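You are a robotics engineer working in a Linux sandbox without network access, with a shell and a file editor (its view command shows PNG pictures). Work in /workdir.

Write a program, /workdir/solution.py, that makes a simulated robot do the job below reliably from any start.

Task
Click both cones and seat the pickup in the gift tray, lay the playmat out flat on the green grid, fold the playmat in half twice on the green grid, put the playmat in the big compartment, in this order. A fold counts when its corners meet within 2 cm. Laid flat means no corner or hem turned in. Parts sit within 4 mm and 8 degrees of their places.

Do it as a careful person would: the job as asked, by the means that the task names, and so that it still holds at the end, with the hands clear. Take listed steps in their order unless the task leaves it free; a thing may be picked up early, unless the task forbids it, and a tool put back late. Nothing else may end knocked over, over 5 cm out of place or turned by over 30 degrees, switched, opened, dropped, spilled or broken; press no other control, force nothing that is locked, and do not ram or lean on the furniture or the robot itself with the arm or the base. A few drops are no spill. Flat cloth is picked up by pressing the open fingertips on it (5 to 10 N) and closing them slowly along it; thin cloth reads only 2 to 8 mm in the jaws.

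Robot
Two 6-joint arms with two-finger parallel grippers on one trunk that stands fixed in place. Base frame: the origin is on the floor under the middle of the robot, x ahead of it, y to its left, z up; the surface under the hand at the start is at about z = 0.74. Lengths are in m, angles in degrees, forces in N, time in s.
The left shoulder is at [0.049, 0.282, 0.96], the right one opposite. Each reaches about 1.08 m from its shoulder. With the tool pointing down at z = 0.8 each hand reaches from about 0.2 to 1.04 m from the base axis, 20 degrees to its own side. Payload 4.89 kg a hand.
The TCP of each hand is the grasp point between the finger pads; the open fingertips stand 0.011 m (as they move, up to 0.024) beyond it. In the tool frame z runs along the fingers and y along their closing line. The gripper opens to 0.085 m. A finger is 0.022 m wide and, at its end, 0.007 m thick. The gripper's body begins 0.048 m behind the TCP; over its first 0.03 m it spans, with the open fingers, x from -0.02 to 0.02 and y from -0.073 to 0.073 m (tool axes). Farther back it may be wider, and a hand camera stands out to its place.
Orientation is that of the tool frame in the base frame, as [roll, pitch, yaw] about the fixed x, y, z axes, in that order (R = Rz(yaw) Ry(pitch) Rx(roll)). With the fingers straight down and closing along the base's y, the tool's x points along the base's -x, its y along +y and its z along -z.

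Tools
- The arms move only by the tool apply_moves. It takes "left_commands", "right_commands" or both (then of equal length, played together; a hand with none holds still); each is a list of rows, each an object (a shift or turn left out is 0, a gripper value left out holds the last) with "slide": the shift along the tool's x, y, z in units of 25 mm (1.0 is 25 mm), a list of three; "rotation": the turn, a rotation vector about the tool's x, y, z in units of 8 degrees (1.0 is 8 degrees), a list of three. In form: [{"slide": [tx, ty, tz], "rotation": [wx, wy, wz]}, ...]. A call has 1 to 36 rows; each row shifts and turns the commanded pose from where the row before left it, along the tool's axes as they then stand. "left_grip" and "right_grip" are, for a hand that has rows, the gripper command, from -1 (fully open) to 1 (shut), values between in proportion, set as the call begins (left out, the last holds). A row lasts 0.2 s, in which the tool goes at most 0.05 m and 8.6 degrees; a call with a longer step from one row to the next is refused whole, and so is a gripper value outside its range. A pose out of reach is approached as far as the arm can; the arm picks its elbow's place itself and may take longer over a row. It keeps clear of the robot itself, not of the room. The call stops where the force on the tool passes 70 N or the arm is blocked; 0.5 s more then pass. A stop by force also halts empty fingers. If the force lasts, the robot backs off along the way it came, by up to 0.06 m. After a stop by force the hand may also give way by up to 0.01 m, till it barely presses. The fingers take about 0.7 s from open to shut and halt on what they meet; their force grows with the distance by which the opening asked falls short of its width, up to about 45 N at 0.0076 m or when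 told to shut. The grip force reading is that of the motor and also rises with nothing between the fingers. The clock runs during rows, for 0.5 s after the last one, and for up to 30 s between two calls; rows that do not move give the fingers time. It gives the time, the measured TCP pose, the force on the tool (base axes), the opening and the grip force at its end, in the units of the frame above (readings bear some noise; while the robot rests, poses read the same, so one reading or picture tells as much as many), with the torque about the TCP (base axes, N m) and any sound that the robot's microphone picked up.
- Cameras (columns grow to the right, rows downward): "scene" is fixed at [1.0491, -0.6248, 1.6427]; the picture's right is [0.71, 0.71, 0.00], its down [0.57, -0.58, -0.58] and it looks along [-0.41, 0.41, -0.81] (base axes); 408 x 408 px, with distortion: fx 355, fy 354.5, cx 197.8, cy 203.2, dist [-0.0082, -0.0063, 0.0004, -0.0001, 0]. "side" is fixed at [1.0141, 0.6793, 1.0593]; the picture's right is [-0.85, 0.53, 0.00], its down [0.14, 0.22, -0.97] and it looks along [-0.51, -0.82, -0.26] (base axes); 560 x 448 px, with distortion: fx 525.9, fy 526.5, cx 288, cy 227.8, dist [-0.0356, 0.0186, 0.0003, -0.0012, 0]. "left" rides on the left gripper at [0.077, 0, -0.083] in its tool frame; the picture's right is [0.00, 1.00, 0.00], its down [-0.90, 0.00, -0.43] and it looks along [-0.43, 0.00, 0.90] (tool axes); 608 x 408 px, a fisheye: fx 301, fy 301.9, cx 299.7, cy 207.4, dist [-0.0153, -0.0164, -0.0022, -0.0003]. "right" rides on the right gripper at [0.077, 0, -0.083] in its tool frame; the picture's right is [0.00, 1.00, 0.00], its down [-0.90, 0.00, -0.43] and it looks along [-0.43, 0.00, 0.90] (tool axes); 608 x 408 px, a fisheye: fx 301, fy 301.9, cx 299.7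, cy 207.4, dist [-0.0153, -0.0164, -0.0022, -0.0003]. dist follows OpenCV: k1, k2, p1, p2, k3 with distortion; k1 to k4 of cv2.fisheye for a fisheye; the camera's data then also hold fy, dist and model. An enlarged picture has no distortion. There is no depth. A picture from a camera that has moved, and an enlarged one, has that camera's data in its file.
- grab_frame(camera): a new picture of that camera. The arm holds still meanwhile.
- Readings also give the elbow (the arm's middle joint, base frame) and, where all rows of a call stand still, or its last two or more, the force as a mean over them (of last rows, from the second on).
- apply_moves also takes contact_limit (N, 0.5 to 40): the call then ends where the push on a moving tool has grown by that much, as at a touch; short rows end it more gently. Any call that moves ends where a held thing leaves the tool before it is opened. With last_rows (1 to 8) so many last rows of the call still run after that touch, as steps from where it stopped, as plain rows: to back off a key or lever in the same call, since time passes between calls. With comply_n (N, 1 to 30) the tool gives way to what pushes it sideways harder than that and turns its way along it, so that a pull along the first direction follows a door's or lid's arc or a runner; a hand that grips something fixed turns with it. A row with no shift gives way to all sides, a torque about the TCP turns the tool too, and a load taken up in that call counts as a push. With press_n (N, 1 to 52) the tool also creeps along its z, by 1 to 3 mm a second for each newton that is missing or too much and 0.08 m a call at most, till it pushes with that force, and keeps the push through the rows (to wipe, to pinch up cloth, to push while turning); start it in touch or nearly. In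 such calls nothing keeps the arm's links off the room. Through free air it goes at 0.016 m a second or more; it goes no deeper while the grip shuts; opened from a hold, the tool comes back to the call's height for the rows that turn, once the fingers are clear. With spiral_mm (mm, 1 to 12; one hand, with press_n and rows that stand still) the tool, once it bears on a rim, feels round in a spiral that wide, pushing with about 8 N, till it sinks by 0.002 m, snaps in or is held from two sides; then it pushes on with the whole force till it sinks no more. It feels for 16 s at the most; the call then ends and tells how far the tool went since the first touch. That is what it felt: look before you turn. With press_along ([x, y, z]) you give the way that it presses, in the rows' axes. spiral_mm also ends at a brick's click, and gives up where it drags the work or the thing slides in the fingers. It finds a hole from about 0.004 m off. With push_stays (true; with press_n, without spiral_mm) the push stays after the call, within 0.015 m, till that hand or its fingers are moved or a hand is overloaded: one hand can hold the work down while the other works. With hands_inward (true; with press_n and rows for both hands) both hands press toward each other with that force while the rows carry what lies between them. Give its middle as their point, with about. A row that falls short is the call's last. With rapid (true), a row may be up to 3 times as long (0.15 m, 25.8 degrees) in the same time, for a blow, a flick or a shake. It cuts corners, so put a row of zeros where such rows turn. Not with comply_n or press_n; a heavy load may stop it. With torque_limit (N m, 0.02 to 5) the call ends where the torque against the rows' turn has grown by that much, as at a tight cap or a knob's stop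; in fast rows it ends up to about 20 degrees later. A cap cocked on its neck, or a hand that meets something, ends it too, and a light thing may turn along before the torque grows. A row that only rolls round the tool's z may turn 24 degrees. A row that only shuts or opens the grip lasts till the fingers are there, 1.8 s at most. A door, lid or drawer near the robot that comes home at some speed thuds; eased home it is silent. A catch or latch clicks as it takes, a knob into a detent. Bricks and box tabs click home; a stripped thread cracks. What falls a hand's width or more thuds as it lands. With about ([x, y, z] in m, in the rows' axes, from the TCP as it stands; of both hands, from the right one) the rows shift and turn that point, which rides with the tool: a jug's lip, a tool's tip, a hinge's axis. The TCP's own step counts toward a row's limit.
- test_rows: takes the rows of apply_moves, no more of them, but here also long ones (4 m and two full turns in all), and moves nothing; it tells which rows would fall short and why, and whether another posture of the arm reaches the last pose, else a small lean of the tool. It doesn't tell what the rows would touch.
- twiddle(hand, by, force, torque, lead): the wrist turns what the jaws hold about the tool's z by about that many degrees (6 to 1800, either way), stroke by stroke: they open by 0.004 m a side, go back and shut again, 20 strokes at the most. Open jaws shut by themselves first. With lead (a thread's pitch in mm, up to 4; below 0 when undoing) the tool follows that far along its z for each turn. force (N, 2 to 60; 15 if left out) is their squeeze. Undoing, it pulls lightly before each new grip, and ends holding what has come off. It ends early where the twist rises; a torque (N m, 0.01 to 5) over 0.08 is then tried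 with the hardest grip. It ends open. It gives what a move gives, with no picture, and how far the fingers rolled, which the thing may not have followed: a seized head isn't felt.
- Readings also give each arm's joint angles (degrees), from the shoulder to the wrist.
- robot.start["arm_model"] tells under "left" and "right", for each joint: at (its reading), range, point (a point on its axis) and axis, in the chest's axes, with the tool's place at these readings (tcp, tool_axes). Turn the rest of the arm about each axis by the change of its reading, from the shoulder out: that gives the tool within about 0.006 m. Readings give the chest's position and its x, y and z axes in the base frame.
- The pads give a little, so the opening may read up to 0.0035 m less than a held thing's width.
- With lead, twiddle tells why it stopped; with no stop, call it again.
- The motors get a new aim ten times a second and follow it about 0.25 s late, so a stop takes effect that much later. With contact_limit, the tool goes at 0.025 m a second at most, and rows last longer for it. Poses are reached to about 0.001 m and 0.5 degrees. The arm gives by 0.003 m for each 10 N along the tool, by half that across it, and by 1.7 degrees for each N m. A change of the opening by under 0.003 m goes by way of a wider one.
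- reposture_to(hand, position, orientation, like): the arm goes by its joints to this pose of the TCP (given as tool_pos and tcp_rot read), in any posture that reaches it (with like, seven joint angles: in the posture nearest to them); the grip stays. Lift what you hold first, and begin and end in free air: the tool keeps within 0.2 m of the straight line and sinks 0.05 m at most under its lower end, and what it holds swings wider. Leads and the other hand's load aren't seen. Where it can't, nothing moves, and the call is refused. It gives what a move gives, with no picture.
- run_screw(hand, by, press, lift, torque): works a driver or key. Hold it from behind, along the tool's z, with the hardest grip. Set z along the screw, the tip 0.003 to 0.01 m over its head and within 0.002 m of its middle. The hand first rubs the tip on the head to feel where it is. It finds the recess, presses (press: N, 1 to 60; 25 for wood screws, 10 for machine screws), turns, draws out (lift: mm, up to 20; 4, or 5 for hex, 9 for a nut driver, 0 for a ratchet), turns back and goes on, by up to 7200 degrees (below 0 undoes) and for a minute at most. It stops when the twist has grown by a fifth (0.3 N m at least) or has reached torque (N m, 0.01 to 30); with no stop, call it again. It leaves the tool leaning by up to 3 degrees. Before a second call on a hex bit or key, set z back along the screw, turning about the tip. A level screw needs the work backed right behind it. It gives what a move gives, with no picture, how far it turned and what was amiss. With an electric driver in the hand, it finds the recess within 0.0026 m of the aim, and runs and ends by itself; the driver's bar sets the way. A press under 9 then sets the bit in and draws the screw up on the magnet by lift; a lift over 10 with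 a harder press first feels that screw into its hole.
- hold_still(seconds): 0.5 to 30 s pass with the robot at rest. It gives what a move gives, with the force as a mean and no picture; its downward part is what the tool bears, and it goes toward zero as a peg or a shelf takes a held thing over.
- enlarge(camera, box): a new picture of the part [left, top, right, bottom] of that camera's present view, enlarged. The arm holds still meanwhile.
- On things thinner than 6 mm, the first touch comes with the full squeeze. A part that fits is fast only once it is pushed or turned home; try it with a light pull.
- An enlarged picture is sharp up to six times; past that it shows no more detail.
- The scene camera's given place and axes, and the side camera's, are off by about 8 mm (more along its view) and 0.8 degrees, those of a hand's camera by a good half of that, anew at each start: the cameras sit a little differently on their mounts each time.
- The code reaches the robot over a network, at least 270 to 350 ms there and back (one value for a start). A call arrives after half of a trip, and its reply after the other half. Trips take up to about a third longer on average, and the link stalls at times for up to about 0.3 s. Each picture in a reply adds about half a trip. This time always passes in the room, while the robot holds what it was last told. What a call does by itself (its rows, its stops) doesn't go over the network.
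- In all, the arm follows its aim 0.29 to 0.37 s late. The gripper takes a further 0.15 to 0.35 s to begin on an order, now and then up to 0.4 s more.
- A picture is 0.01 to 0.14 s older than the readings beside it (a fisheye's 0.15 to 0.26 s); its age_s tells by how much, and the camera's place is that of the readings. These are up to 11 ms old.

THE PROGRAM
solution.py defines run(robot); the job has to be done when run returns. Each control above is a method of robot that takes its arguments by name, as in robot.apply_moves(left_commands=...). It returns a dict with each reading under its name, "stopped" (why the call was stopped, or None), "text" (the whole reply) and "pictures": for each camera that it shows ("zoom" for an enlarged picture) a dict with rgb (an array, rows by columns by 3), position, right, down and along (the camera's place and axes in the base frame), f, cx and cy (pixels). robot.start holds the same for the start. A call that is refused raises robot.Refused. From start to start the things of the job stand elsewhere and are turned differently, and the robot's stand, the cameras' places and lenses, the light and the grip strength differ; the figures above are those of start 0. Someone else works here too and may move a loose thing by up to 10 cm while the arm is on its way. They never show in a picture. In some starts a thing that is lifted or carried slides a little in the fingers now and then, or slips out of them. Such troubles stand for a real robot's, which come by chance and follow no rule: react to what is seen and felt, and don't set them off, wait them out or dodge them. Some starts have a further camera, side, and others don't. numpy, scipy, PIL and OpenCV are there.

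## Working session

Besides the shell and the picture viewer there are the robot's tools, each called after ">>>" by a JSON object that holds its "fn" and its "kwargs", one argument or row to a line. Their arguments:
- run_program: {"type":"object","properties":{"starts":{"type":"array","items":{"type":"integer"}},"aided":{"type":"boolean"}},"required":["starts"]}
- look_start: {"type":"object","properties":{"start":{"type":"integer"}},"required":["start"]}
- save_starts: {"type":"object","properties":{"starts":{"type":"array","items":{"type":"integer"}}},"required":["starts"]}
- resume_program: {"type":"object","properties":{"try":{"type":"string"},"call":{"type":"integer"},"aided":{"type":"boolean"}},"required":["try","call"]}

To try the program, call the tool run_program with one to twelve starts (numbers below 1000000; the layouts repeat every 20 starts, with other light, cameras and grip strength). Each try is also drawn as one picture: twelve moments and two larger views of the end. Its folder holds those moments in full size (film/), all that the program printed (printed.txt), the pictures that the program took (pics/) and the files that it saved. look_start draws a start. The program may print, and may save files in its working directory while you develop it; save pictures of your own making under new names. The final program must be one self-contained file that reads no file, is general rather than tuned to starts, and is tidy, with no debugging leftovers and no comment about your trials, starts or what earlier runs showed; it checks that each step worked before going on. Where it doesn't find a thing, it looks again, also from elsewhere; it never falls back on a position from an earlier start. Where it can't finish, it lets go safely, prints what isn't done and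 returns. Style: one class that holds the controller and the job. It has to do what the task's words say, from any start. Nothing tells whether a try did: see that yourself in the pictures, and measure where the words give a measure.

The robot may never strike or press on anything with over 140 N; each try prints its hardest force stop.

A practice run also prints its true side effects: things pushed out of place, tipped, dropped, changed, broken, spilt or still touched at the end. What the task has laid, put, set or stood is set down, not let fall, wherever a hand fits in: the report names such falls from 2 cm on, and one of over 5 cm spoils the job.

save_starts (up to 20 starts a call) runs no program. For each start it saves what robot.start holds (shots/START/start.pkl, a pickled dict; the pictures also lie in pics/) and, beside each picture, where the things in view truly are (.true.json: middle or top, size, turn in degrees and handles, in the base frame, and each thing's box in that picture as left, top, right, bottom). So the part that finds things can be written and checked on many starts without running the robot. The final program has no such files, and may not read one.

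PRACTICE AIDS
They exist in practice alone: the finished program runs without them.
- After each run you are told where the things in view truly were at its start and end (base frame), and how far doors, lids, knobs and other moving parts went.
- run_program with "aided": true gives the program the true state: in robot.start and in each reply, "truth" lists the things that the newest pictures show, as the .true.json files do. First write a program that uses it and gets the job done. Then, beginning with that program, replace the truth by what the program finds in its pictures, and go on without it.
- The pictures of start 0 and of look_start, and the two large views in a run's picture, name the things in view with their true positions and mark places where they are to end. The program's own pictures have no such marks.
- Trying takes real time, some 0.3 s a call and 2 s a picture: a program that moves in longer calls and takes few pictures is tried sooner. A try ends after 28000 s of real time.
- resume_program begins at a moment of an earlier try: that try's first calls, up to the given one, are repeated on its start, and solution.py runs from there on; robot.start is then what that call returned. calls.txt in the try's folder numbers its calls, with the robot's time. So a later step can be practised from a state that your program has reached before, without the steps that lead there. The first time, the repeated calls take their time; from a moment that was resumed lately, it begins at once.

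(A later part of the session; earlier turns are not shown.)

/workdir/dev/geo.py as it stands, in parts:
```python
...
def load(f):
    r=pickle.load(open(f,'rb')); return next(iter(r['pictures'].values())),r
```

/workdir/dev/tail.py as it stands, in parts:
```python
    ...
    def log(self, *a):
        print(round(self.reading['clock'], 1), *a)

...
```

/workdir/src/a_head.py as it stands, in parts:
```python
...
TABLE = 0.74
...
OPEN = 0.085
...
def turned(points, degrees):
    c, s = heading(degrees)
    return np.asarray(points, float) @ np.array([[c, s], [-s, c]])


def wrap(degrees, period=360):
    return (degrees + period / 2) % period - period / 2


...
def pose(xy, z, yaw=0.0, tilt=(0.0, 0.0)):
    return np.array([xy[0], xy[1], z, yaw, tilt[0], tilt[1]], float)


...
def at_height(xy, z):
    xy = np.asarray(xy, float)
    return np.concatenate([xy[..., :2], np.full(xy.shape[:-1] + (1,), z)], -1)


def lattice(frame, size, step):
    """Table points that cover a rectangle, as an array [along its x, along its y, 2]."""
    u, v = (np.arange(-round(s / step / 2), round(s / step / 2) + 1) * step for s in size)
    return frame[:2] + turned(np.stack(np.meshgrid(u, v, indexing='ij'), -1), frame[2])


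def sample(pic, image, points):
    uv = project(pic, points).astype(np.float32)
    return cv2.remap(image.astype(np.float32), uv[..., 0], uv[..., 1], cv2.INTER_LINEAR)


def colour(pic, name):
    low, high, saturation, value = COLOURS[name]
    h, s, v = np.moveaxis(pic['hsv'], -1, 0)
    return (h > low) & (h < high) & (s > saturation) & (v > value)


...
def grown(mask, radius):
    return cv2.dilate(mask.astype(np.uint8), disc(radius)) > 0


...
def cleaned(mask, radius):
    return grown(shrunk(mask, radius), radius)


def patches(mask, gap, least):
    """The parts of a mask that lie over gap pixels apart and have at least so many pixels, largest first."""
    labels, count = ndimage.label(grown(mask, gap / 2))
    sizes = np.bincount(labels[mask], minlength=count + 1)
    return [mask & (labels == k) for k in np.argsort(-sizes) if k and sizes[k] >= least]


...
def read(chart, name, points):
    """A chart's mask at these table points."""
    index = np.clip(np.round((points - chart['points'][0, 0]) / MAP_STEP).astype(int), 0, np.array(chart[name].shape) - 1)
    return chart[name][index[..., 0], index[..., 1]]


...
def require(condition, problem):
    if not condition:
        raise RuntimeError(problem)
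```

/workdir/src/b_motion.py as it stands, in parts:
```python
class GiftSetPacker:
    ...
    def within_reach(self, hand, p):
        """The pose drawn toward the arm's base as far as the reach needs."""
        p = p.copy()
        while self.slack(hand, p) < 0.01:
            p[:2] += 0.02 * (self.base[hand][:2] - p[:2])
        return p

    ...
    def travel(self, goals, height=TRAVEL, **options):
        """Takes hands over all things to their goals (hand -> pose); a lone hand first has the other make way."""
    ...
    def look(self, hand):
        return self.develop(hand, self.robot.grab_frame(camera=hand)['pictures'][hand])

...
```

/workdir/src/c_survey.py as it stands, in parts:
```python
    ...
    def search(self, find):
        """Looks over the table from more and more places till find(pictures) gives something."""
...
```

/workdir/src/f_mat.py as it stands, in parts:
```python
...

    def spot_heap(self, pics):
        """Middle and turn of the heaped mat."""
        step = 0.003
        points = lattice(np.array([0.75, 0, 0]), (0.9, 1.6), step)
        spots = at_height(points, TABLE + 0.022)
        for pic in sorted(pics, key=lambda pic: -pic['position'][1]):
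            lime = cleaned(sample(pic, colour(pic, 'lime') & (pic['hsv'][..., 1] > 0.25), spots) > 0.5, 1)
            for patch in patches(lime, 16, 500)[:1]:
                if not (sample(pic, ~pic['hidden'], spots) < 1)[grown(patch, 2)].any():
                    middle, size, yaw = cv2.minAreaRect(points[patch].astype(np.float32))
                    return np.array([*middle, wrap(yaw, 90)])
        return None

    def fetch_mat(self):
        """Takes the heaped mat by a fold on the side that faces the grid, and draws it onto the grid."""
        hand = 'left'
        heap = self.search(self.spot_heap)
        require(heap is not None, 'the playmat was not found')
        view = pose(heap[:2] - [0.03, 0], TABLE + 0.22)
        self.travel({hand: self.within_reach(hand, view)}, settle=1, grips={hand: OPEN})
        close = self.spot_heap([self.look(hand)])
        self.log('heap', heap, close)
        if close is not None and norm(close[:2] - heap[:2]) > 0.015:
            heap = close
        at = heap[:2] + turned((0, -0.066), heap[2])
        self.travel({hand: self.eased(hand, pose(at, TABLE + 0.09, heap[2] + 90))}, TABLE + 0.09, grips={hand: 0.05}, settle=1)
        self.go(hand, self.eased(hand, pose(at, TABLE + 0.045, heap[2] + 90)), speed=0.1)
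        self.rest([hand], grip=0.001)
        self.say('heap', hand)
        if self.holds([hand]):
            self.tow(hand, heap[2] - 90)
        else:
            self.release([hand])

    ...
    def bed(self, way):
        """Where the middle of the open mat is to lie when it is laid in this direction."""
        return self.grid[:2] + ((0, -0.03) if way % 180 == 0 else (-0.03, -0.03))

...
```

```bash
cd /workdir; ls runs | tail -30; cat dev/mont.py dev/crop.py dev/off.py dev/t17.py
```

```text
026_start0
027_start0
028_start0
029_start0
030_start1
030_start11
030_start12
030_start14
030_start15
030_start17
030_start2
030_start3
030_start5
030_start6
030_start8
030_start9
031_start2
032_start8
033_start0
033_start1
033_start10
033_start11
033_start13
033_start16
033_start18
033_start19
033_start4
033_start5
033_start6
033_start7
import sys,cv2,numpy as np
def mont(files,cols,out,scale=1.0):
    ims=[cv2.imread(f) if isinstance(f,str) else f for f in files]
    ims=[cv2.resize(i,None,fx=scale,fy=scale,interpolation=cv2.INTER_AREA if scale<1 else cv2.INTER_CUBIC) for i in ims]
    h=max(i.shape[0] for i in ims); w=max(i.shape[1] for i in ims)
    rows=(len(ims)+cols-1)//cols
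    M=np.zeros((rows*h,cols*w,3),np.uint8)
    for k,i in enumerate(ims):
        M[(k//cols)*h:(k//cols)*h+i.shape[0],(k%cols)*w:(k%cols)*w+i.shape[1]]=i
    cv2.imwrite(out,M)
if __name__=='__main__':
    mont(sys.argv[4:],int(sys.argv[2]),sys.argv[1],float(sys.argv[3]))
import sys,cv2,numpy as np
out,cols,size=sys.argv[1],int(sys.argv[2]),int(sys.argv[3])
tiles=[]
for f in sys.argv[4:]:
    im=cv2.imread(f)
    if im is None: im=np.zeros((size,size,3),np.uint8)
    elif im.shape[:2]!=(608,608):
        m=(im[...,2]>250)&(im[...,1]<5)&(im[...,0]<5)
        if m.any():
            v,u=np.nonzero(m); cv,cu=(v.min()+v.max())//2,(u.min()+u.max())//2; r=max(np.ptp(v),np.ptp(u))//2+18
            im=cv2.copyMakeBorder(im,r,r,r,r,0)[cv:cv+2*r,cu:cu+2*r]
    im=cv2.resize(im,(size,size),interpolation=cv2.INTER_AREA if im.shape[0]>size else cv2.INTER_CUBIC)
    cv2.putText(im,f.split('start')[-1].replace('/x_',' ')[:-4],(2,11),0,0.4,(255,0,255))
    tiles.append(im)
while len(tiles)%cols: tiles.append(tiles[0]*0)
cv2.imwrite(out,np.vstack([np.hstack(tiles[i:i+cols]) for i in range(0,len(tiles),cols)]))
import sys,json,pickle,time,glob
sys.path.insert(0,'dev'); from mont import mont
exec(''.join(open(f).read() for f in sorted(glob.glob('src/[a-y]_*.py'))))
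np.set_printoptions(suppress=True, linewidth=200)
GiftSetPacker.log=lambda s,*a: print(*a)
GiftSetPacker.say=lambda s,*a: None
def load(run,n):
    d=pickle.load(open(f'runs/{run}/p{n:03d}.pkl','rb'))
    j=GiftSetPacker.__new__(GiftSetPacker); vars(j).update(d['state']); j.reading=d['reading']
    return j,j.develop(d['hand'],d['raw'])
def bgr(p): return (p['rgb'][...,::-1]*255).astype(np.uint8).copy()
def edge(im,m,c): im[m&~shrunk(m,1)]=c
exec(open('dev/off.py').read())
def tr(s):
    d=json.load(open(f'shots/{s}/pics/000_scene.true.json'))
    return {t['name']:t for t in (d if isinstance(d,list) else d.get('things',d))}
for s in range(20):
    t=tr(s); m=t['mat tray']; g=t['gift tray']; toy=t.get('toy tray',{})
    line=f"{s} mat tray {m['centre'][:2]} {m['yaw']} gift {g['centre'][:2]} {g['yaw']} toy {toy.get('centre',[0,0])[:2]} {toy.get('yaw')}"
    if glob.glob(f'runs/030_start{s}'):
        pics=[]
        for n in range(3,11):
            j,p=load(f'030_start{s}',n); pics.append(p)
        j,_=load(f'030_start{s}',11); pics=[j.mounted(p,j.mount[p['hand']]) for p in pics]
        line+=f' grid {j.grid[:2].round(2)}'
        for k,p in enumerate(pics):
            r=j.spot_heap([p])
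            if r: line+=f"\n      {k} {(turned(r[0][:2]-m['centre'][:2],-m['yaw'])*1000).round()} {wrap(r[0][2]-m['yaw'],90):.0f} {r[1].round(3)}"
    print(line)
```

```bash
cd /workdir && ls runs/033_start1 | grep -v '^p[0-9]' | head -60; grep -n "STATE\|gaps\|flatness" runs/033_start1/log.txt runs/033_start5/log.txt; python3 dev/crop.py /tmp/m.png 4 380 runs/033_start1/x_*scan.png runs/033_start1/x_*fold1.png runs/033_start1/x_*fold2.png runs/033_start5/x_*scan.png runs/033_start5/x_*fold1.png
```

```text
calls.txt
film
film.png
log.txt
pics
printed.txt
solution.py
state_fold1.pkl
state_fold2.pkl
state_rigid.pkl
state_scan0.pkl
state_scan1.pkl
state_towed.pkl
x_01_scan.png
x_02_landed.png
x_03_opened.png
x_04_scan.png
x_05_line.png
x_06_hang.png
x_07_laid.png
x_08_fold1.png
x_09_line.png
x_10_hang.png
x_11_laid.png
x_12_fold2.png
x_13_carried.png
x_99_end.png
runs/033_start1/log.txt:39:STATE rigid call 82 clock 147.7 wall 238
runs/033_start1/log.txt:45:STATE towed call 99 clock 195.8 wall 348
runs/033_start1/log.txt:47:     gaps {'AB': 299, 'AC': 319, 'AD': 177, 'BC': 19, 'BD': 273, 'CD': 287}
runs/033_start1/log.txt:48:STATE scan0 call 102 clock 198.7 wall 355
runs/033_start1/log.txt:49:198.7 flatness [ 0.652 -0.085 32.823] [0.34  0.185] 0.432 [0.029 0.05  0.066 0.01 ] -0.001
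runs/033_start1/log.txt:56:     gaps {'AB': 312, 'AC': 410, 'AD': 223, 'BC': 294, 'BD': 397, 'CD': 311}
runs/033_start1/log.txt:58:     gaps {'AB': 321, 'AC': 436, 'AD': 260, 'BC': 293, 'BD': 413, 'CD': 324}
runs/033_start1/log.txt:62:     gaps {'AB': 337, 'AC': 457, 'AD': 294, 'BC': 291, 'BD': 441, 'CD': 344}
runs/033_start1/log.txt:63:STATE scan1 call 123 clock 253.6 wall 567
runs/033_start1/log.txt:64:253.6 flatness [ 0.739 -0.13   0.18 ] [0.357 0.309] 0.949 [0.059 0.048 0.052 0.059] 0.018
runs/033_start1/log.txt:67:     gaps {'AB': 337, 'AC': 457, 'AD': 294, 'BC': 291, 'BD': 441, 'CD': 344}
runs/033_start1/log.txt:71:     gaps {'AB': 34, 'AC': 302, 'AD': 294, 'BC': 291, 'BD': 286, 'CD': 21}
runs/033_start1/log.txt:73:     gaps {'AB': 29, 'AC': 301, 'AD': 293, 'BC': 293, 'BD': 287, 'CD': 23}
runs/033_start1/log.txt:75:     gaps {'AB': 29, 'AC': 299, 'AD': 292, 'BC': 291, 'BD': 286, 'CD': 23}
runs/033_start1/log.txt:76:STATE fold1 call 139 clock 290.6 wall 700
runs/033_start1/log.txt:79:     gaps {'AB': 29, 'AC': 299, 'AD': 292, 'BC': 291, 'BD': 286, 'CD': 23}
runs/033_start1/log.txt:83:     gaps {'AB': 29, 'AC': 50, 'AD': 63, 'BC': 39, 'BD': 66, 'CD': 39}
runs/033_start1/log.txt:85:     gaps {'AB': 25, 'AC': 36, 'AD': 43, 'BC': 11, 'BD': 59, 'CD': 66}
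runs/033_start1/log.txt:87:     gaps {'AB': 28, 'AC': 34, 'AD': 45, 'BC': 12, 'BD': 64, 'CD': 64}
runs/033_start1/log.txt:88:STATE fold2 call 155 clock 324.4 wall 858
runs/033_start1/log.txt:91:     gaps {'AB': 48, 'AC': 88, 'AD': 36, 'BC': 83, 'BD': 55, 'CD': 65}
runs/033_start5/log.txt:43:STATE rigid call 90 clock 161.3 wall 271
runs/033_start5/log.txt:49:STATE towed call 107 clock 205.8 wall 371
runs/033_start5/log.txt:51:     gaps {'AB': 329, 'AC': 297, 'AD': 193, 'BC': 35, 'BD': 292, 'CD': 259}
runs/033_start5/log.txt:52:STATE scan0 call 110 clock 208.7 wall 379
runs/033_start5/log.txt:53:208.7 flatness [ 0.494  0.025 17.103] [0.328 0.23 ] 0.431 [0.017 0.027 0.065 0.013] -0.001
runs/033_start5/log.txt:59:     gaps {'AB': 280, 'AC': 396, 'AD': 172, 'BC': 284, 'BD': 337, 'CD': 307}
runs/033_start5/log.txt:61:     gaps {'AB': 293, 'AC': 417, 'AD': 177, 'BC': 286, 'BD': 318, 'CD': 298}
runs/033_start5/log.txt:65:     gaps {'AB': 334, 'AC': 424, 'AD': 199, 'BC': 288, 'BD': 365, 'CD': 299}
runs/033_start5/log.txt:66:STATE scan1 call 127 clock 249.6 wall 538
runs/033_start5/log.txt:67:249.6 flatness [ 0.602 -0.051  0.   ] [0.354 0.286] 0.736 [0.052 0.009 0.059 0.057] -0.001
runs/033_start5/log.txt:73:     gaps {'AB': 290, 'AC': 415, 'AD': 247, 'BC': 243, 'BD': 391, 'CD': 354}
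runs/033_start5/log.txt:75:     gaps {'AB': 322, 'AC': 447, 'AD': 277, 'BC': 249, 'BD': 407, 'CD': 354}
runs/033_start5/log.txt:79:     gaps {'AB': 341, 'AC': 451, 'AD': 286, 'BC': 281, 'BD': 444, 'CD': 352}
runs/033_start5/log.txt:80:STATE scan2 call 144 clock 293.3 wall 731
runs/033_start5/log.txt:81:293.3 flatness [0.52  0.017 4.531] [0.363 0.298] 0.935 [0.055 0.057 0.055 0.053] 0.021
runs/033_start5/log.txt:84:     gaps {'AB': 341, 'AC': 451, 'AD': 286, 'BC': 281, 'BD': 444, 'CD': 352}
runs/033_start5/log.txt:88:     gaps {'AB': 12, 'AC': 295, 'AD': 288, 'BC': 286, 'BD': 280, 'CD': 13}
runs/033_start5/log.txt:90:     gaps {'AB': 8, 'AC': 300, 'AD': 293, 'BC': 293, 'BD': 287, 'CD': 15}
runs/033_start5/log.txt:92:     gaps {'AB': 9, 'AC': 299, 'AD': 292, 'BC': 291, 'BD': 285, 'CD': 16}
runs/033_start5/log.txt:93:STATE fold1 call 160 clock 328.4 wall 862
runs/033_start5/log.txt:96:     gaps {'AB': 9, 'AC': 299, 'AD': 292, 'BC': 291, 'BD': 285, 'CD': 16}
runs/033_start5/log.txt:100:     gaps {'AB': 36, 'AC': 30, 'AD': 28, 'BC': 43, 'BD': 57, 'CD': 26}
runs/033_start5/log.txt:102:     gaps {'AB': 36, 'AC': 10, 'AD': 25, 'BC': 44, 'BD': 58, 'CD': 25}
runs/033_start5/log.txt:104:     gaps {'AB': 36, 'AC': 10, 'AD': 25, 'BC': 45, 'BD': 58, 'CD': 24}
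runs/033_start5/log.txt:105:STATE fold2 call 176 clock 364.0 wall 1074
runs/033_start5/log.txt:108:     gaps {'AB': 34, 'AC': 42, 'AD': 39, 'BC': 63, 'BD': 69, 'CD': 30}
```

View /workdir/start0/pics/000_scene.png

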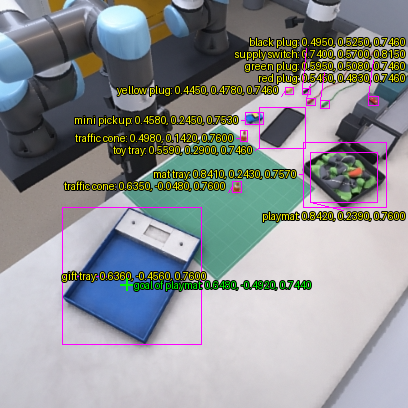

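View /tmp/m.png

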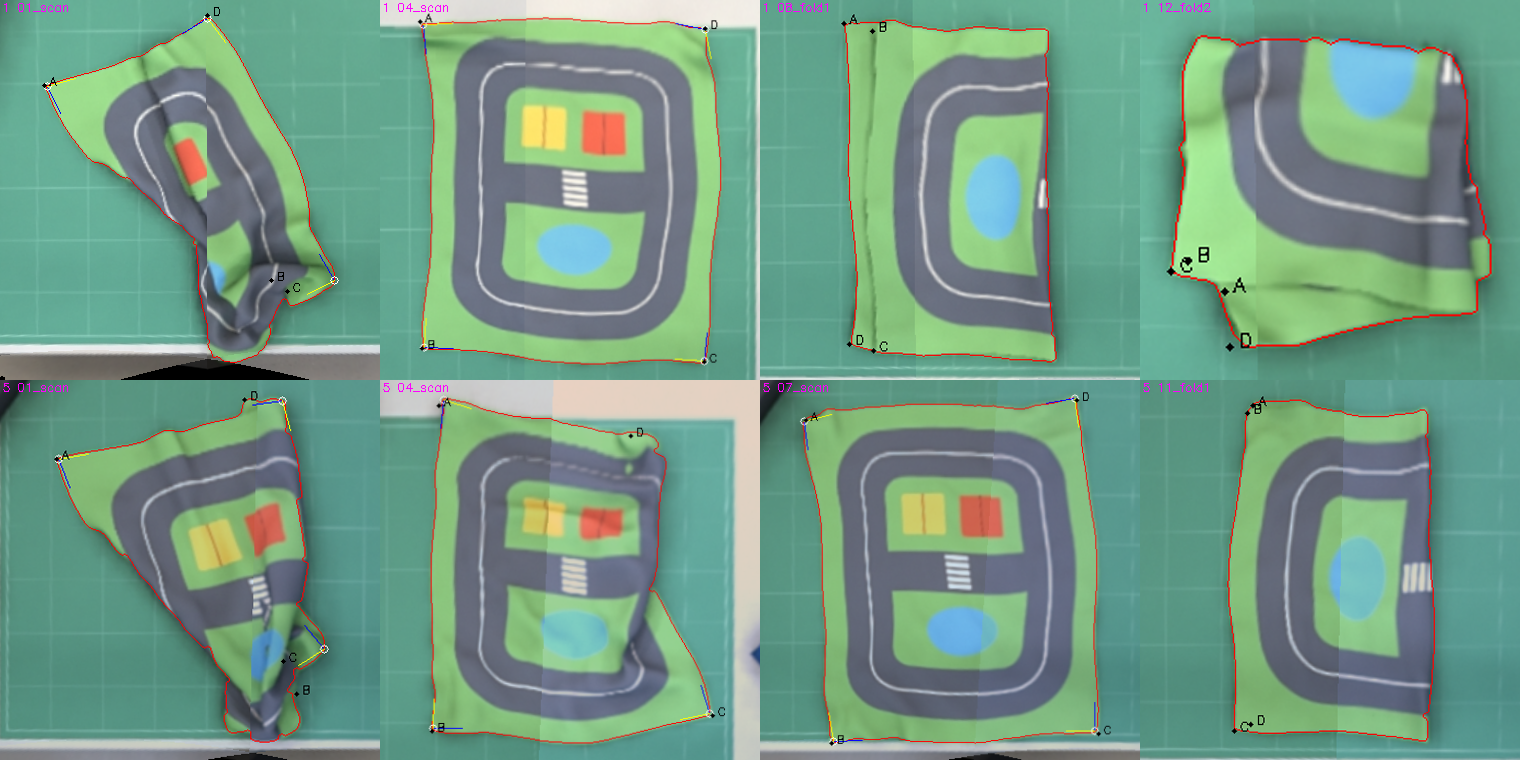

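```bash
cd /workdir && ls runs/030_start2 | grep -v '^p[0-9]'; ls runs/03[03]*/x_0[01]*; python3 dev/crop.py /tmp/m.png 5 310 runs/033_start{0,1,5,10,11}/x_01_scan.png runs/033_start{0,1,5,10,11}/x_04_scan.png runs/033_start{0,10,11}/x_07_*.png
```

```text
calls.txt
film
film.png
pics
printed.txt
solution.py
state_clear.pkl
state_rigid.pkl
state_towed.pkl
x_01_scan.png
runs/030_start12/x_01_scan.png
runs/030_start14/x_01_scan.png
runs/030_start15/x_01_scan.png
runs/030_start17/x_01_scan.png
runs/030_start2/x_01_scan.png
runs/030_start3/x_01_scan.png
runs/030_start8/x_01_scan.png
runs/030_start9/x_01_scan.png
runs/033_start0/x_01_scan.png
runs/033_start1/x_01_scan.png
runs/033_start10/x_01_scan.png
runs/033_start11/x_01_scan.png
runs/033_start5/x_01_scan.png
```

View /tmp/m.png

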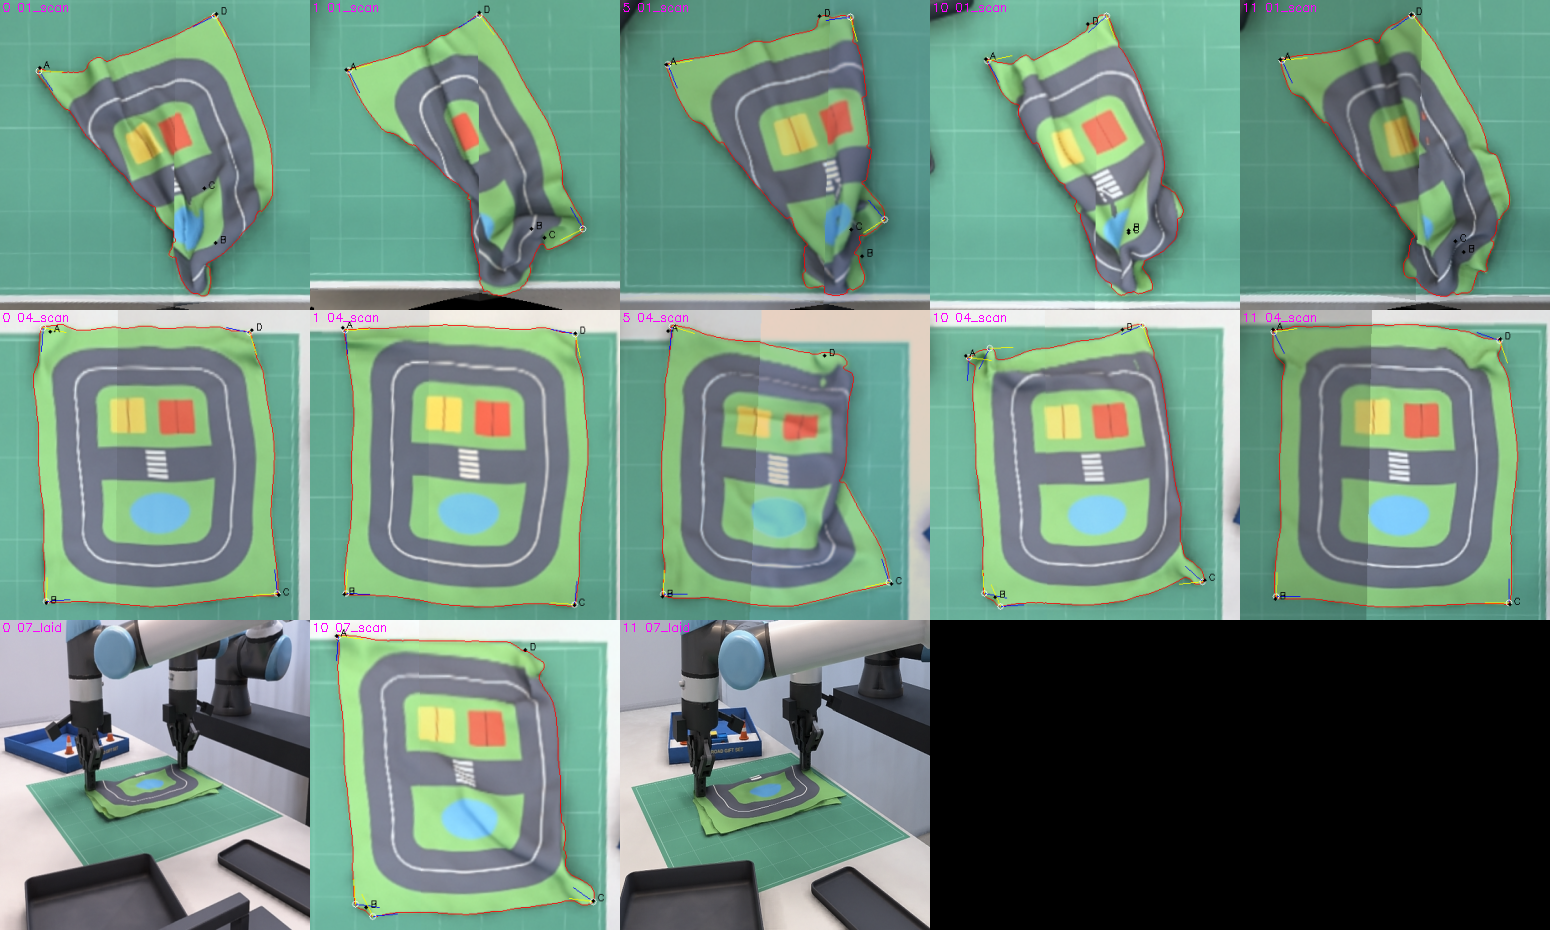

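```bash
cd /workdir && python3 dev/crop.py /tmp/m.png 4 330 runs/030_start*/x_01_scan.png; grep -h "heap" runs/033_start{0,1,5,10,11}/log.txt; grep -h "heap" runs/030_start*/printed.txt | cut -c1-200; python3 - <<'E'
import json
for s in range(20):
    d=json.load(open(f'shots/{s}/pics/000_scene.true.json'))
    t={x['name']:x for x in (d if isinstance(d,list) else d.get('things',d))}
    import numpy as np, math
    m=t['mat tray']; c=np.array(t['playmat']['own_corners']); a=math.radians(m['yaw'])
    R=np.array([[math.cos(a),math.sin(a)],[-math.sin(a),math.cos(a)]])
    print(s, m['centre'][:2], m['yaw'], m.get('size'), ((c[:,:2]-m['centre'][:2])@R.T*1000).round().tolist(), (c[:,2]*1000).round())
E
```

```text
162.2 heap [  0.85037959   0.23837814 -10.95407104] [ 0.84087002  0.23708999 -8.13007355]
174.5 heap left [0.8373, 0.1727, 0.7898, 78.8, 0.0, 0.0] F [0.6, 0.9, 0.2] w 0.0024 gf 11.4 []
173.7 heap [  0.84589165   0.2239411  -16.46001434] [  0.84031087   0.21518643 -11.56013489]
185.7 heap left [0.827, 0.1606, 0.7845, 73.8007, -0.4399, -0.0805] F [0.1, 0.2, 0.5] w 0.0031 gf 6.0 []
184.8 heap [  0.74885535   0.28344846 -34.82447815] [  0.74120229   0.28262362 -32.00537872]
196.1 heap left [0.7105, 0.2291, 0.786, 55.4, 0.1646, -0.1136] F [0.3, 1.0, 0.1] w 0.0025 gf 6.5 []
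190.6 heap [ 0.87255722  0.27791131 16.85838127] [ 0.86536431  0.27188009 19.65380859]
203.6 heap left [0.8926, 0.2095, 0.7899, 106.6, -0.1917, -0.0571] F [0.1, -0.3, 0.1] w 0.0027 gf 13.9 []
184.7 heap [  0.92851841   0.2215523  -19.44004059] [  0.91997296   0.21850795 -16.38952637]
197.2 heap left [0.9066, 0.1593, 0.7843, 70.4995, -0.216, 0.2887] F [-0.1, -0.2, 0.5] w 0.0025 gf 7.5 []
    frame, size = self.spot_heap([self.look(hand)])
149.4 heap [ 0.705  0.313 -6.072] [0.193 0.18 ]
151.8 heap [ 0.704  0.313 -4.865] [0.194 0.179]
158.2 heap left [0.6969, 0.2481, 0.7831, 84.8998, -0.1903, 0.1174] F [-0.4, -1.4, 0.2] w 0.0499 gf 0.0 []
164.1 heap left [0.6967, 0.2486, 0.7835, 84.9999, -0.0909, 0.1083] F [-0.3, 0.0, 0.8] w 0.0034 gf 12.4 []
194.5 heap [ 0.916  0.321 12.995] [0.185 0.192]
196.8 heap [ 0.915  0.32  14.036] [0.182 0.194]
203.7 heap left [0.9316, 0.2528, 0.7883, 103.5004, -0.4628, -0.214] F [0.6, 0.1, 0.0] w 0.0498 gf 0.0 []
209.6 heap left [0.9315, 0.2529, 0.7878, 103.5004, -0.4628, -0.214] F [-0.7, -0.6, 0.3] w 0.0033 gf 7.8 []
155.5 heap [ 0.797  0.357 18.435] [0.18  0.195]
158.0 heap [ 0.797  0.358 18.435] [0.181 0.194]
164.7 heap left [0.8148, 0.2942, 0.7833, 108.2995, -0.2841, 0.222] F [-0.2, 0.1, -0.1] w 0.05 gf 0.0 []
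170.6 heap left [0.815, 0.2939, 0.7828, 108.2997, -0.1891, 0.2534] F [-0.6, 1.3, 0.2] w 0.0038 gf 6.1 []
143.0 heap [ 0.853  0.219 17.103] [0.18  0.196]
145.6 heap [ 0.854  0.218 17.103] [0.183 0.197]
152.5 heap left [0.8721, 0.157, 0.7844, 107.0002, 0.162, 0.1541] F [0.5, 0.3, 0.4] w 0.0504 gf 0.0 []
158.4 heap left [0.8717, 0.1573, 0.7845, 107.0, 0.0877, -0.2869] F [-0.7, 1.0, 0.3] w 0.0046 gf 5.0 []
149.7 heap [0.834 0.213 0.   ] [0.192 0.186]
152.1 heap [0.832 0.213 0.   ] [0.192 0.183]
158.7 heap left [0.8311, 0.145, 0.7842, 89.7998, -0.0993, 0.2003] F [0.1, 0.1, 0.7] w 0.0504 gf 0.1 []
161.4 heap left [0.8311, 0.1454, 0.7843, 89.7999, -0.0997, 0.1003] F [-0.1, 0.3, -0.7] w 0.0076 gf 18.0 []
140.6 heap [0.836 0.337 1.219] [0.19  0.179]
143.1 heap [0.834 0.332 8.973] [0.18  0.197]
149.7 heap left [0.8481, 0.2689, 0.7847, 99.1002, 0.0671, 0.2133] F [1.2, 2.0, 0.1] w 0.0503 gf 0.0 []
155.6 heap left [0.848, 0.2692, 0.7846, 99.2001, -0.0827, -0.1147] F [-1.4, 1.1, 0.2] w 0.0026 gf 8.2 []
147.0 heap [0.822 0.232 8.13 ] [0.187 0.19 ]
149.3 heap [0.821 0.231 8.531] [0.184 0.193]
156.0 heap left [0.8301, 0.166, 0.7834, 98.3997, -0.1428, 0.2822] F [-0.4, 0.5, 0.6] w 0.0505 gf 0.1 []
159.1 heap left [0.8302, 0.1659, 0.7834, 98.4003, 0.0551, 0.3114] F [-1.4, 1.5, 0.9] w 0.0035 gf 20.1 []
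127.5 heap [ 0.786  0.258 29.745] [0.187 0.195]
129.8 heap [ 0.783  0.256 32.735] [0.18  0.199]
137.1 heap left [0.8186, 0.2015, 0.7825, 122.7002, -0.0239, 0.2223] F [0.3, -0.4, -0.1] w 0.0503 gf 0.1 []
143.1 heap left [0.8184, 0.202, 0.7826, 122.7002, 0.1143, 0.1922] F [0.3, 0.0, -0.7] w 0.0034 gf 4.6 []
0 [0.841, 0.243] -101.0 [0.19, 0.19, 0.035] [[-90.0, -70.0], [87.0, -51.0], [98.0, 74.0], [-91.0, 62.0]] [745. 746. 778. 745.]
1 [0.842, 0.223] -106.0 [0.19, 0.19, 0.035] [[-90.0, -70.0], [87.0, -52.0], [97.0, 74.0], [-91.0, 61.0]] [745. 746. 778. 745.]
2 [0.831, 0.218] -91.0 [0.19, 0.19, 0.035] [[-92.0, -70.0], [86.0, -54.0], [98.0, 73.0], [-91.0, 61.0]] [745. 746. 778. 745.]
3 [0.832, 0.339] -85.0 [0.19, 0.19, 0.035] [[-91.0, -69.0], [87.0, -52.0], [97.0, 74.0], [-92.0, 61.0]] [745. 746. 778. 745.]
4 [0.779, 0.33] -90.0 [0.19, 0.19, 0.035] [[-91.0, -70.0], [87.0, -53.0], [98.0, 73.0], [-91.0, 61.0]] [745. 746. 778. 745.]
5 [0.744, 0.288] -125.0 [0.19, 0.19, 0.035] [[-92.0, -69.0], [86.0, -53.0], [98.0, 72.0], [-90.0, 61.0]] [745. 746. 778. 745.]
6 [0.856, 0.275] -96.0 [0.19, 0.19, 0.035] [[-91.0, -70.0], [87.0, -52.0], [98.0, 74.0], [-92.0, 61.0]] [745. 746. 778. 745.]
7 [0.863, 0.145] -110.0 [0.19, 0.19, 0.035] [[-92.0, -70.0], [86.0, -53.0], [98.0, 73.0], [-92.0, 61.0]] [745. 746. 778. 745.]
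8 [0.818, 0.237] -83.0 [0.19, 0.19, 0.035] [[-91.0, -70.0], [87.0, -52.0], [98.0, 74.0], [-91.0, 61.0]] [745. 746. 778. 745.]
9 [0.779, 0.263] -61.0 [0.19, 0.19, 0.035] [[-91.0, -70.0], [86.0, -52.0], [98.0, 72.0], [-90.0, 62.0]] [745. 746. 778. 745.]
10 [0.862, 0.279] -74.0 [0.19, 0.19, 0.035] [[-91.0, -70.0], [87.0, -51.0], [97.0, 74.0], [-92.0, 61.0]] [745. 746. 778. 745.]
11 [0.921, 0.226] -109.0 [0.19, 0.19, 0.035] [[-91.0, -70.0], [87.0, -53.0], [99.0, 72.0], [-91.0, 61.0]] [745. 746. 778. 745.]
12 [0.706, 0.32] -99.0 [0.19, 0.19, 0.035] [[-92.0, -69.0], [85.0, -53.0], [98.0, 72.0], [-91.0, 62.0]] [745. 746. 778. 745.]
13 [0.748, 0.148] -99.0 [0.19, 0.19, 0.035] [[-91.0, -71.0], [87.0, -52.0], [97.0, 73.0], [-92.0, 60.0]] [745. 746. 778. 745.]
14 [0.913, 0.327] -79.0 [0.19, 0.19, 0.035] [[-90.0, -71.0], [88.0, -53.0], [98.0, 74.0], [-91.0, 60.0]] [745. 746. 778. 745.]
15 [0.794, 0.363] -74.0 [0.19, 0.19, 0.035] [[-92.0, -69.0], [86.0, -53.0], [98.0, 73.0], [-92.0, 62.0]] [745. 746. 778. 745.]
16 [0.886, 0.288] -73.0 [0.19, 0.19, 0.035] [[-92.0, -70.0], [86.0, -53.0], [98.0, 73.0], [-91.0, 61.0]] [745. 746. 778. 745.]
17 [0.851, 0.226] -75.0 [0.19, 0.19, 0.035] [[-92.0, -70.0], [86.0, -53.0], [98.0, 72.0], [-91.0, 62.0]] [745. 746. 778. 745.]
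18 [0.717, 0.19] -76.0 [0.19, 0.19, 0.035] [[-91.0, -69.0], [86.0, -52.0], [97.0, 73.0], [-91.0, 62.0]] [745. 746. 778. 745.]
19 [0.887, 0.208] -116.0 [0.19, 0.19, 0.035] [[-91.0, -70.0], [87.0, -52.0], [97.0, 73.0], [-92.0, 60.0]] [745. 746. 778. 745.]
```

View /tmp/m.png

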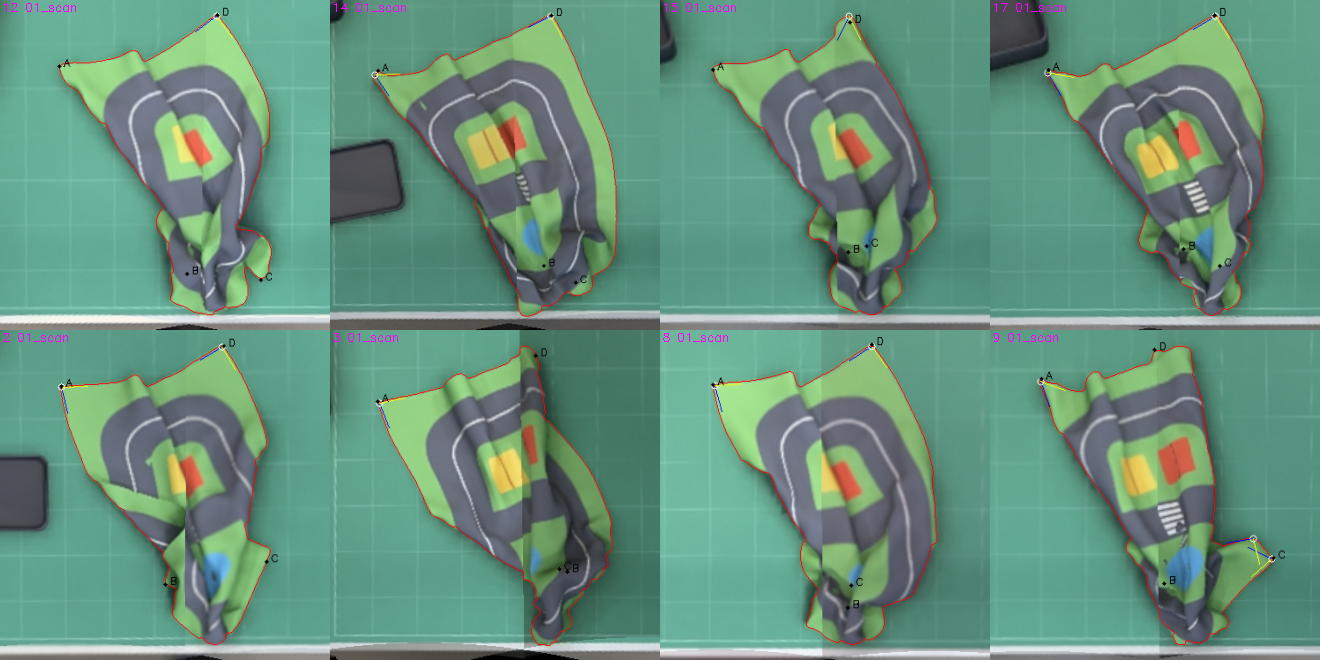

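```bash
cd /workdir && grep -h "scan\|fold[12]\|99_end" runs/033_start{0,1,10,11}/log.txt | grep own_corners | cut -c1-260; python3 -c "
import json
d=json.load(open('shots/0/pics/000_scene.true.json'))
for t in (d if isinstance(d,list) else d.get('things',d)):
    if 'mat' in t['name']: print(t)
"; cat runs/033_start1/printed.txt | tail -30
```

```text
188.0 call 101 pic 40 scan {'top_z': 0.788, 'own_corners': [[0.674, 0.076, 0.741], [0.456, -0.143, 0.741], [0.524, -0.129, 0.742], [0.741, -0.144, 0.742]], 'lies_open': 0.51}
229.5 call 118 pic 42 scan {'top_z': 0.763, 'own_corners': [[0.81, -0.003, 0.741], [0.467, 0.002, 0.743], [0.477, -0.292, 0.747], [0.812, -0.258, 0.742]], 'lies_open': 0.97}
270.8 call 134 pic 46 fold1 {'top_z': 0.757, 'own_corners': [[0.719, -0.035, 0.755], [0.698, -0.031, 0.747], [0.401, -0.044, 0.746], [0.434, -0.02, 0.741]], 'lies_open': 0.52}
307.4 call 150 pic 50 fold2 {'top_z': 0.771, 'own_corners': [[0.53, -0.046, 0.741], [0.533, -0.042, 0.741], [0.493, -0.043, 0.743], [0.522, -0.024, 0.741]], 'lies_open': 0.28}
342.3 call 162 pic 50 99_end {'top_z': 0.777, 'own_corners': [[0.59, -0.484, 0.745], [0.594, -0.502, 0.745], [0.559, -0.52, 0.749], [0.568, -0.493, 0.751]], 'lies_open': 0.26}
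198.7 call 102 pic 37 scan {'top_z': 0.788, 'own_corners': [[0.749, 0.081, 0.741], [0.554, -0.146, 0.741], [0.543, -0.162, 0.741], [0.819, -0.082, 0.742]], 'lies_open': 0.46}
253.6 call 123 pic 39 scan {'top_z': 0.76, 'own_corners': [[0.913, 0.026, 0.741], [0.576, 0.024, 0.742], [0.562, -0.267, 0.741], [0.906, -0.268, 0.741]], 'lies_open': 0.99}
290.6 call 139 pic 43 fold1 {'top_z': 0.757, 'own_corners': [[0.812, -0.017, 0.741], [0.805, -0.043, 0.753], [0.514, -0.044, 0.743], [0.52, -0.022, 0.741]], 'lies_open': 0.53}
324.4 call 155 pic 47 fold2 {'top_z': 0.771, 'own_corners': [[0.615, -0.066, 0.741], [0.633, -0.044, 0.741], [0.627, -0.034, 0.741], [0.582, -0.069, 0.771]], 'lies_open': 0.29}
358.0 call 167 pic 47 99_end {'top_z': 0.772, 'own_corners': [[0.651, -0.49, 0.745], [0.726, -0.49, 0.745], [0.708, -0.456, 0.745], [0.666, -0.501, 0.748]], 'lies_open': 0.28}
216.9 call 110 pic 38 scan {'top_z': 0.79, 'own_corners': [[0.737, 0.15, 0.751], [0.527, -0.025, 0.741], [0.524, -0.025, 0.747], [0.78, 0.025, 0.741]], 'lies_open': 0.4}
268.9 call 132 pic 40 scan {'top_z': 0.77, 'own_corners': [[0.82, 0.114, 0.741], [0.507, 0.076, 0.751], [0.529, -0.196, 0.741], [0.854, -0.089, 0.741]], 'lies_open': 0.81}
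311.0 call 149 pic 42 scan {'top_z': 0.771, 'own_corners': [[0.863, 0.11, 0.746], [0.532, 0.074, 0.752], [0.54, -0.203, 0.75], [0.846, -0.12, 0.741]], 'lies_open': 0.82}
210.2 call 104 pic 38 scan {'top_z': 0.78, 'own_corners': [[0.773, 0.122, 0.741], [0.542, -0.098, 0.741], [0.555, -0.088, 0.752], [0.827, -0.035, 0.743]], 'lies_open': 0.46}
255.0 call 121 pic 40 scan {'top_z': 0.761, 'own_corners': [[0.902, 0.074, 0.741], [0.563, 0.071, 0.742], [0.556, -0.224, 0.741], [0.89, -0.212, 0.741]], 'lies_open': 0.96}
294.6 call 137 pic 44 fold1 {'top_z': 0.757, 'own_corners': [[0.82, 0.018, 0.743], [0.794, 0.027, 0.743], [0.502, 0.004, 0.741], [0.53, 0.027, 0.741]], 'lies_open': 0.52}
331.3 call 153 pic 48 fold2 {'top_z': 0.782, 'own_corners': [[0.705, -0.082, 0.741], [0.608, 0.012, 0.741], [0.58, -0.015, 0.741], [0.545, -0.074, 0.746]], 'lies_open': 0.3}
365.5 call 165 pic 48 99_end {'top_z': 0.796, 'own_corners': [[0.586, -0.395, 0.746], [0.615, -0.482, 0.745], [0.606, -0.468, 0.752], [0.527, -0.486, 0.788]], 'lies_open': 0.27}
{'name': 'playmat', 'centre': [0.842, 0.239, 0.76], 'corners': [[0.752, 0.178, 0.775], [0.908, 0.14, 0.775], [0.938, 0.299, 0.748], [0.79, 0.345, 0.745]], 'top_z': 0.789, 'own_corners': [[0.79, 0.345, 0.745], [0.774, 0.167, 0.746], [0.895, 0.133, 0.778], [0.919, 0.321, 0.745]], 'lies_open': 0.29, 'box': [310, 152, 377, 202]}
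{'name': 'mat tray', 'centre': [0.841, 0.243, 0.757], 'size': [0.19, 0.19, 0.035], 'yaw': -101.0, 'tilt': 0, 'foot_top_z': [0.74, 0.775], 'box': [303, 142, 386, 207]}
```

```bash
cd /workdir && python3 - <<'E'
import re
p='src/f_mat.py'; s=open(p).read()
a=s.index('    def spot_heap'); b=s.index("        at = heap[:2] + turned((0, -0.066), heap[2])")
s=s[:a]+'''    def spot_heap(self, pics):
        """Middle and turn of the heaped mat, and whether all of it was in view; None if it doesn't show."""
        step = 0.003
        points = lattice(np.array([0.75, 0, 0]), (0.9, 1.6), step)
        spots = at_height(points, TABLE + 0.022)
        sightings = []
        for pic in pics:
            green = colour(pic, 'lime') & (pic['hsv'][..., 1] > 0.25) & ~pic['hidden']
            for patch in patches(cleaned(sample(pic, green, spots) > 0.5, 1), 16, 400)[:1]:
                middle, _, yaw = cv2.minAreaRect(points[patch].astype(np.float32))
                whole = not (sample(pic, ~pic['hidden'], spots) < 1)[grown(patch, 2)].any()
                sightings.append((patch.sum(), np.array([*middle, wrap(yaw, 90)]), whole))
        return max(sightings, key=lambda sighting: sighting[0])[1:] if sightings else None

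    def find_heap(self, hand):
        """Looks for the heaped mat and then at it from straight above; gives its middle and turn."""
        seen = self.search(self.spot_heap)
        for height in (0.24, 0.3, 0.34):
            require(seen, 'the playmat was not found')
            self.travel({hand: self.within_reach(hand, pose(seen[0][:2] - [0.02, 0], TABLE + height))}, settle=1, grips={hand: OPEN})
            self.log('heap', seen)
            seen = self.spot_heap([self.look(hand)]) or self.search(self.spot_heap)
            if seen and seen[1]:
                break
        require(seen, 'the playmat was not found')
        self.log('heap', seen)
        return seen[0]

    def fetch_mat(self):
        """Takes the heaped mat by a fold on the side that faces the grid, and draws it onto the grid."""
        hand = 'left'
        heap = self.find_heap(hand) - [0, 0, 3]
'''+s[b:]
s=s.replace("return self.grid[:2] + ((0, -0.03) if way % 180 == 0 else (-0.03, -0.03))","return self.grid[:2] + ((-0.02, -0.01) if way == 0 else (0, -0.02))")
open(p,'w').write(s)
E
cat > /tmp/t.py <<'E'
exec(open('dev/off.py').read())
import os
def tr(s):
    d=json.load(open(f'shots/{s}/pics/000_scene.true.json'))
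    return {t['name']:t for t in (d if isinstance(d,list) else d.get('things',d))}
for s in (4,6,7,13,16,18,19):
    m=tr(s)['mat tray']
    fs=sorted(glob.glob(f'runs/033_start{s}/p0*.pkl')); n=len(fs)
    pics=[load(f'033_start{s}',k) for k in (n-7,n-6)]
    r=pics[0][0].spot_heap([p for _,p in pics])
    print(s,m['centre'],m['yaw'],r)
E
python3 /tmp/t.py; python3 - <<'E'
import pickle
d=pickle.load(open('/workdir/shots/0/start.pkl','rb'))
print({k:(v if k!='rgb' else v.shape) for k,v in d['pictures']['side'].items()})
import glob
print([s for s in range(20) if glob.glob(f'/workdir/shots/{s}/pics/000_side.png')])
E
```

```text
4 [0.779, 0.33, 0.757] -90.0 (array([0.78289855, 0.31179556, 7.27500772]), False)
6 [0.856, 0.275, 0.757] -96.0 (array([0.85722095, 0.25983554, 2.33729887]), False)
7 [0.863, 0.145, 0.757] -110.0 (array([  0.87038338,   0.1416788 , -19.98309326]), False)
13 [0.748, 0.148, 0.757] -99.0 (array([ 0.75456607,  0.1444401 , -8.53076935]), False)
16 [0.886, 0.288, 0.757] -73.0 (array([ 0.89785135,  0.2886081 , 17.10273552]), False)
18 [0.717, 0.19, 0.757] -76.0 (array([ 0.72657537,  0.18992949, 13.24054527]), False)
19 [0.887, 0.208, 0.757] -116.0 (array([  0.89212853,   0.20567769, -25.55995941]), False)
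{'position': array([1.0141, 0.6793, 1.0593]), 'right': array([-0.8497,  0.5272,  0.    ]), 'down': array([ 0.1361,  0.2194, -0.9661]), 'along': array([-0.5093, -0.8209, -0.2582]), 'f': 525.9, 'cx': 288.0, 'cy': 227.8, 'fy': 526.5, 'dist': array([-0.0356,  0.0186,  0.0003, -0.0012,  0.    ]), 'model': 'radial', 'age_s': 0.094, 'rgb': (448, 560, 3)}
[0, 1, 2, 3, 4, 5, 6, 7, 8, 9, 10, 11, 12, 13, 14, 15, 16, 17, 18, 19]
```

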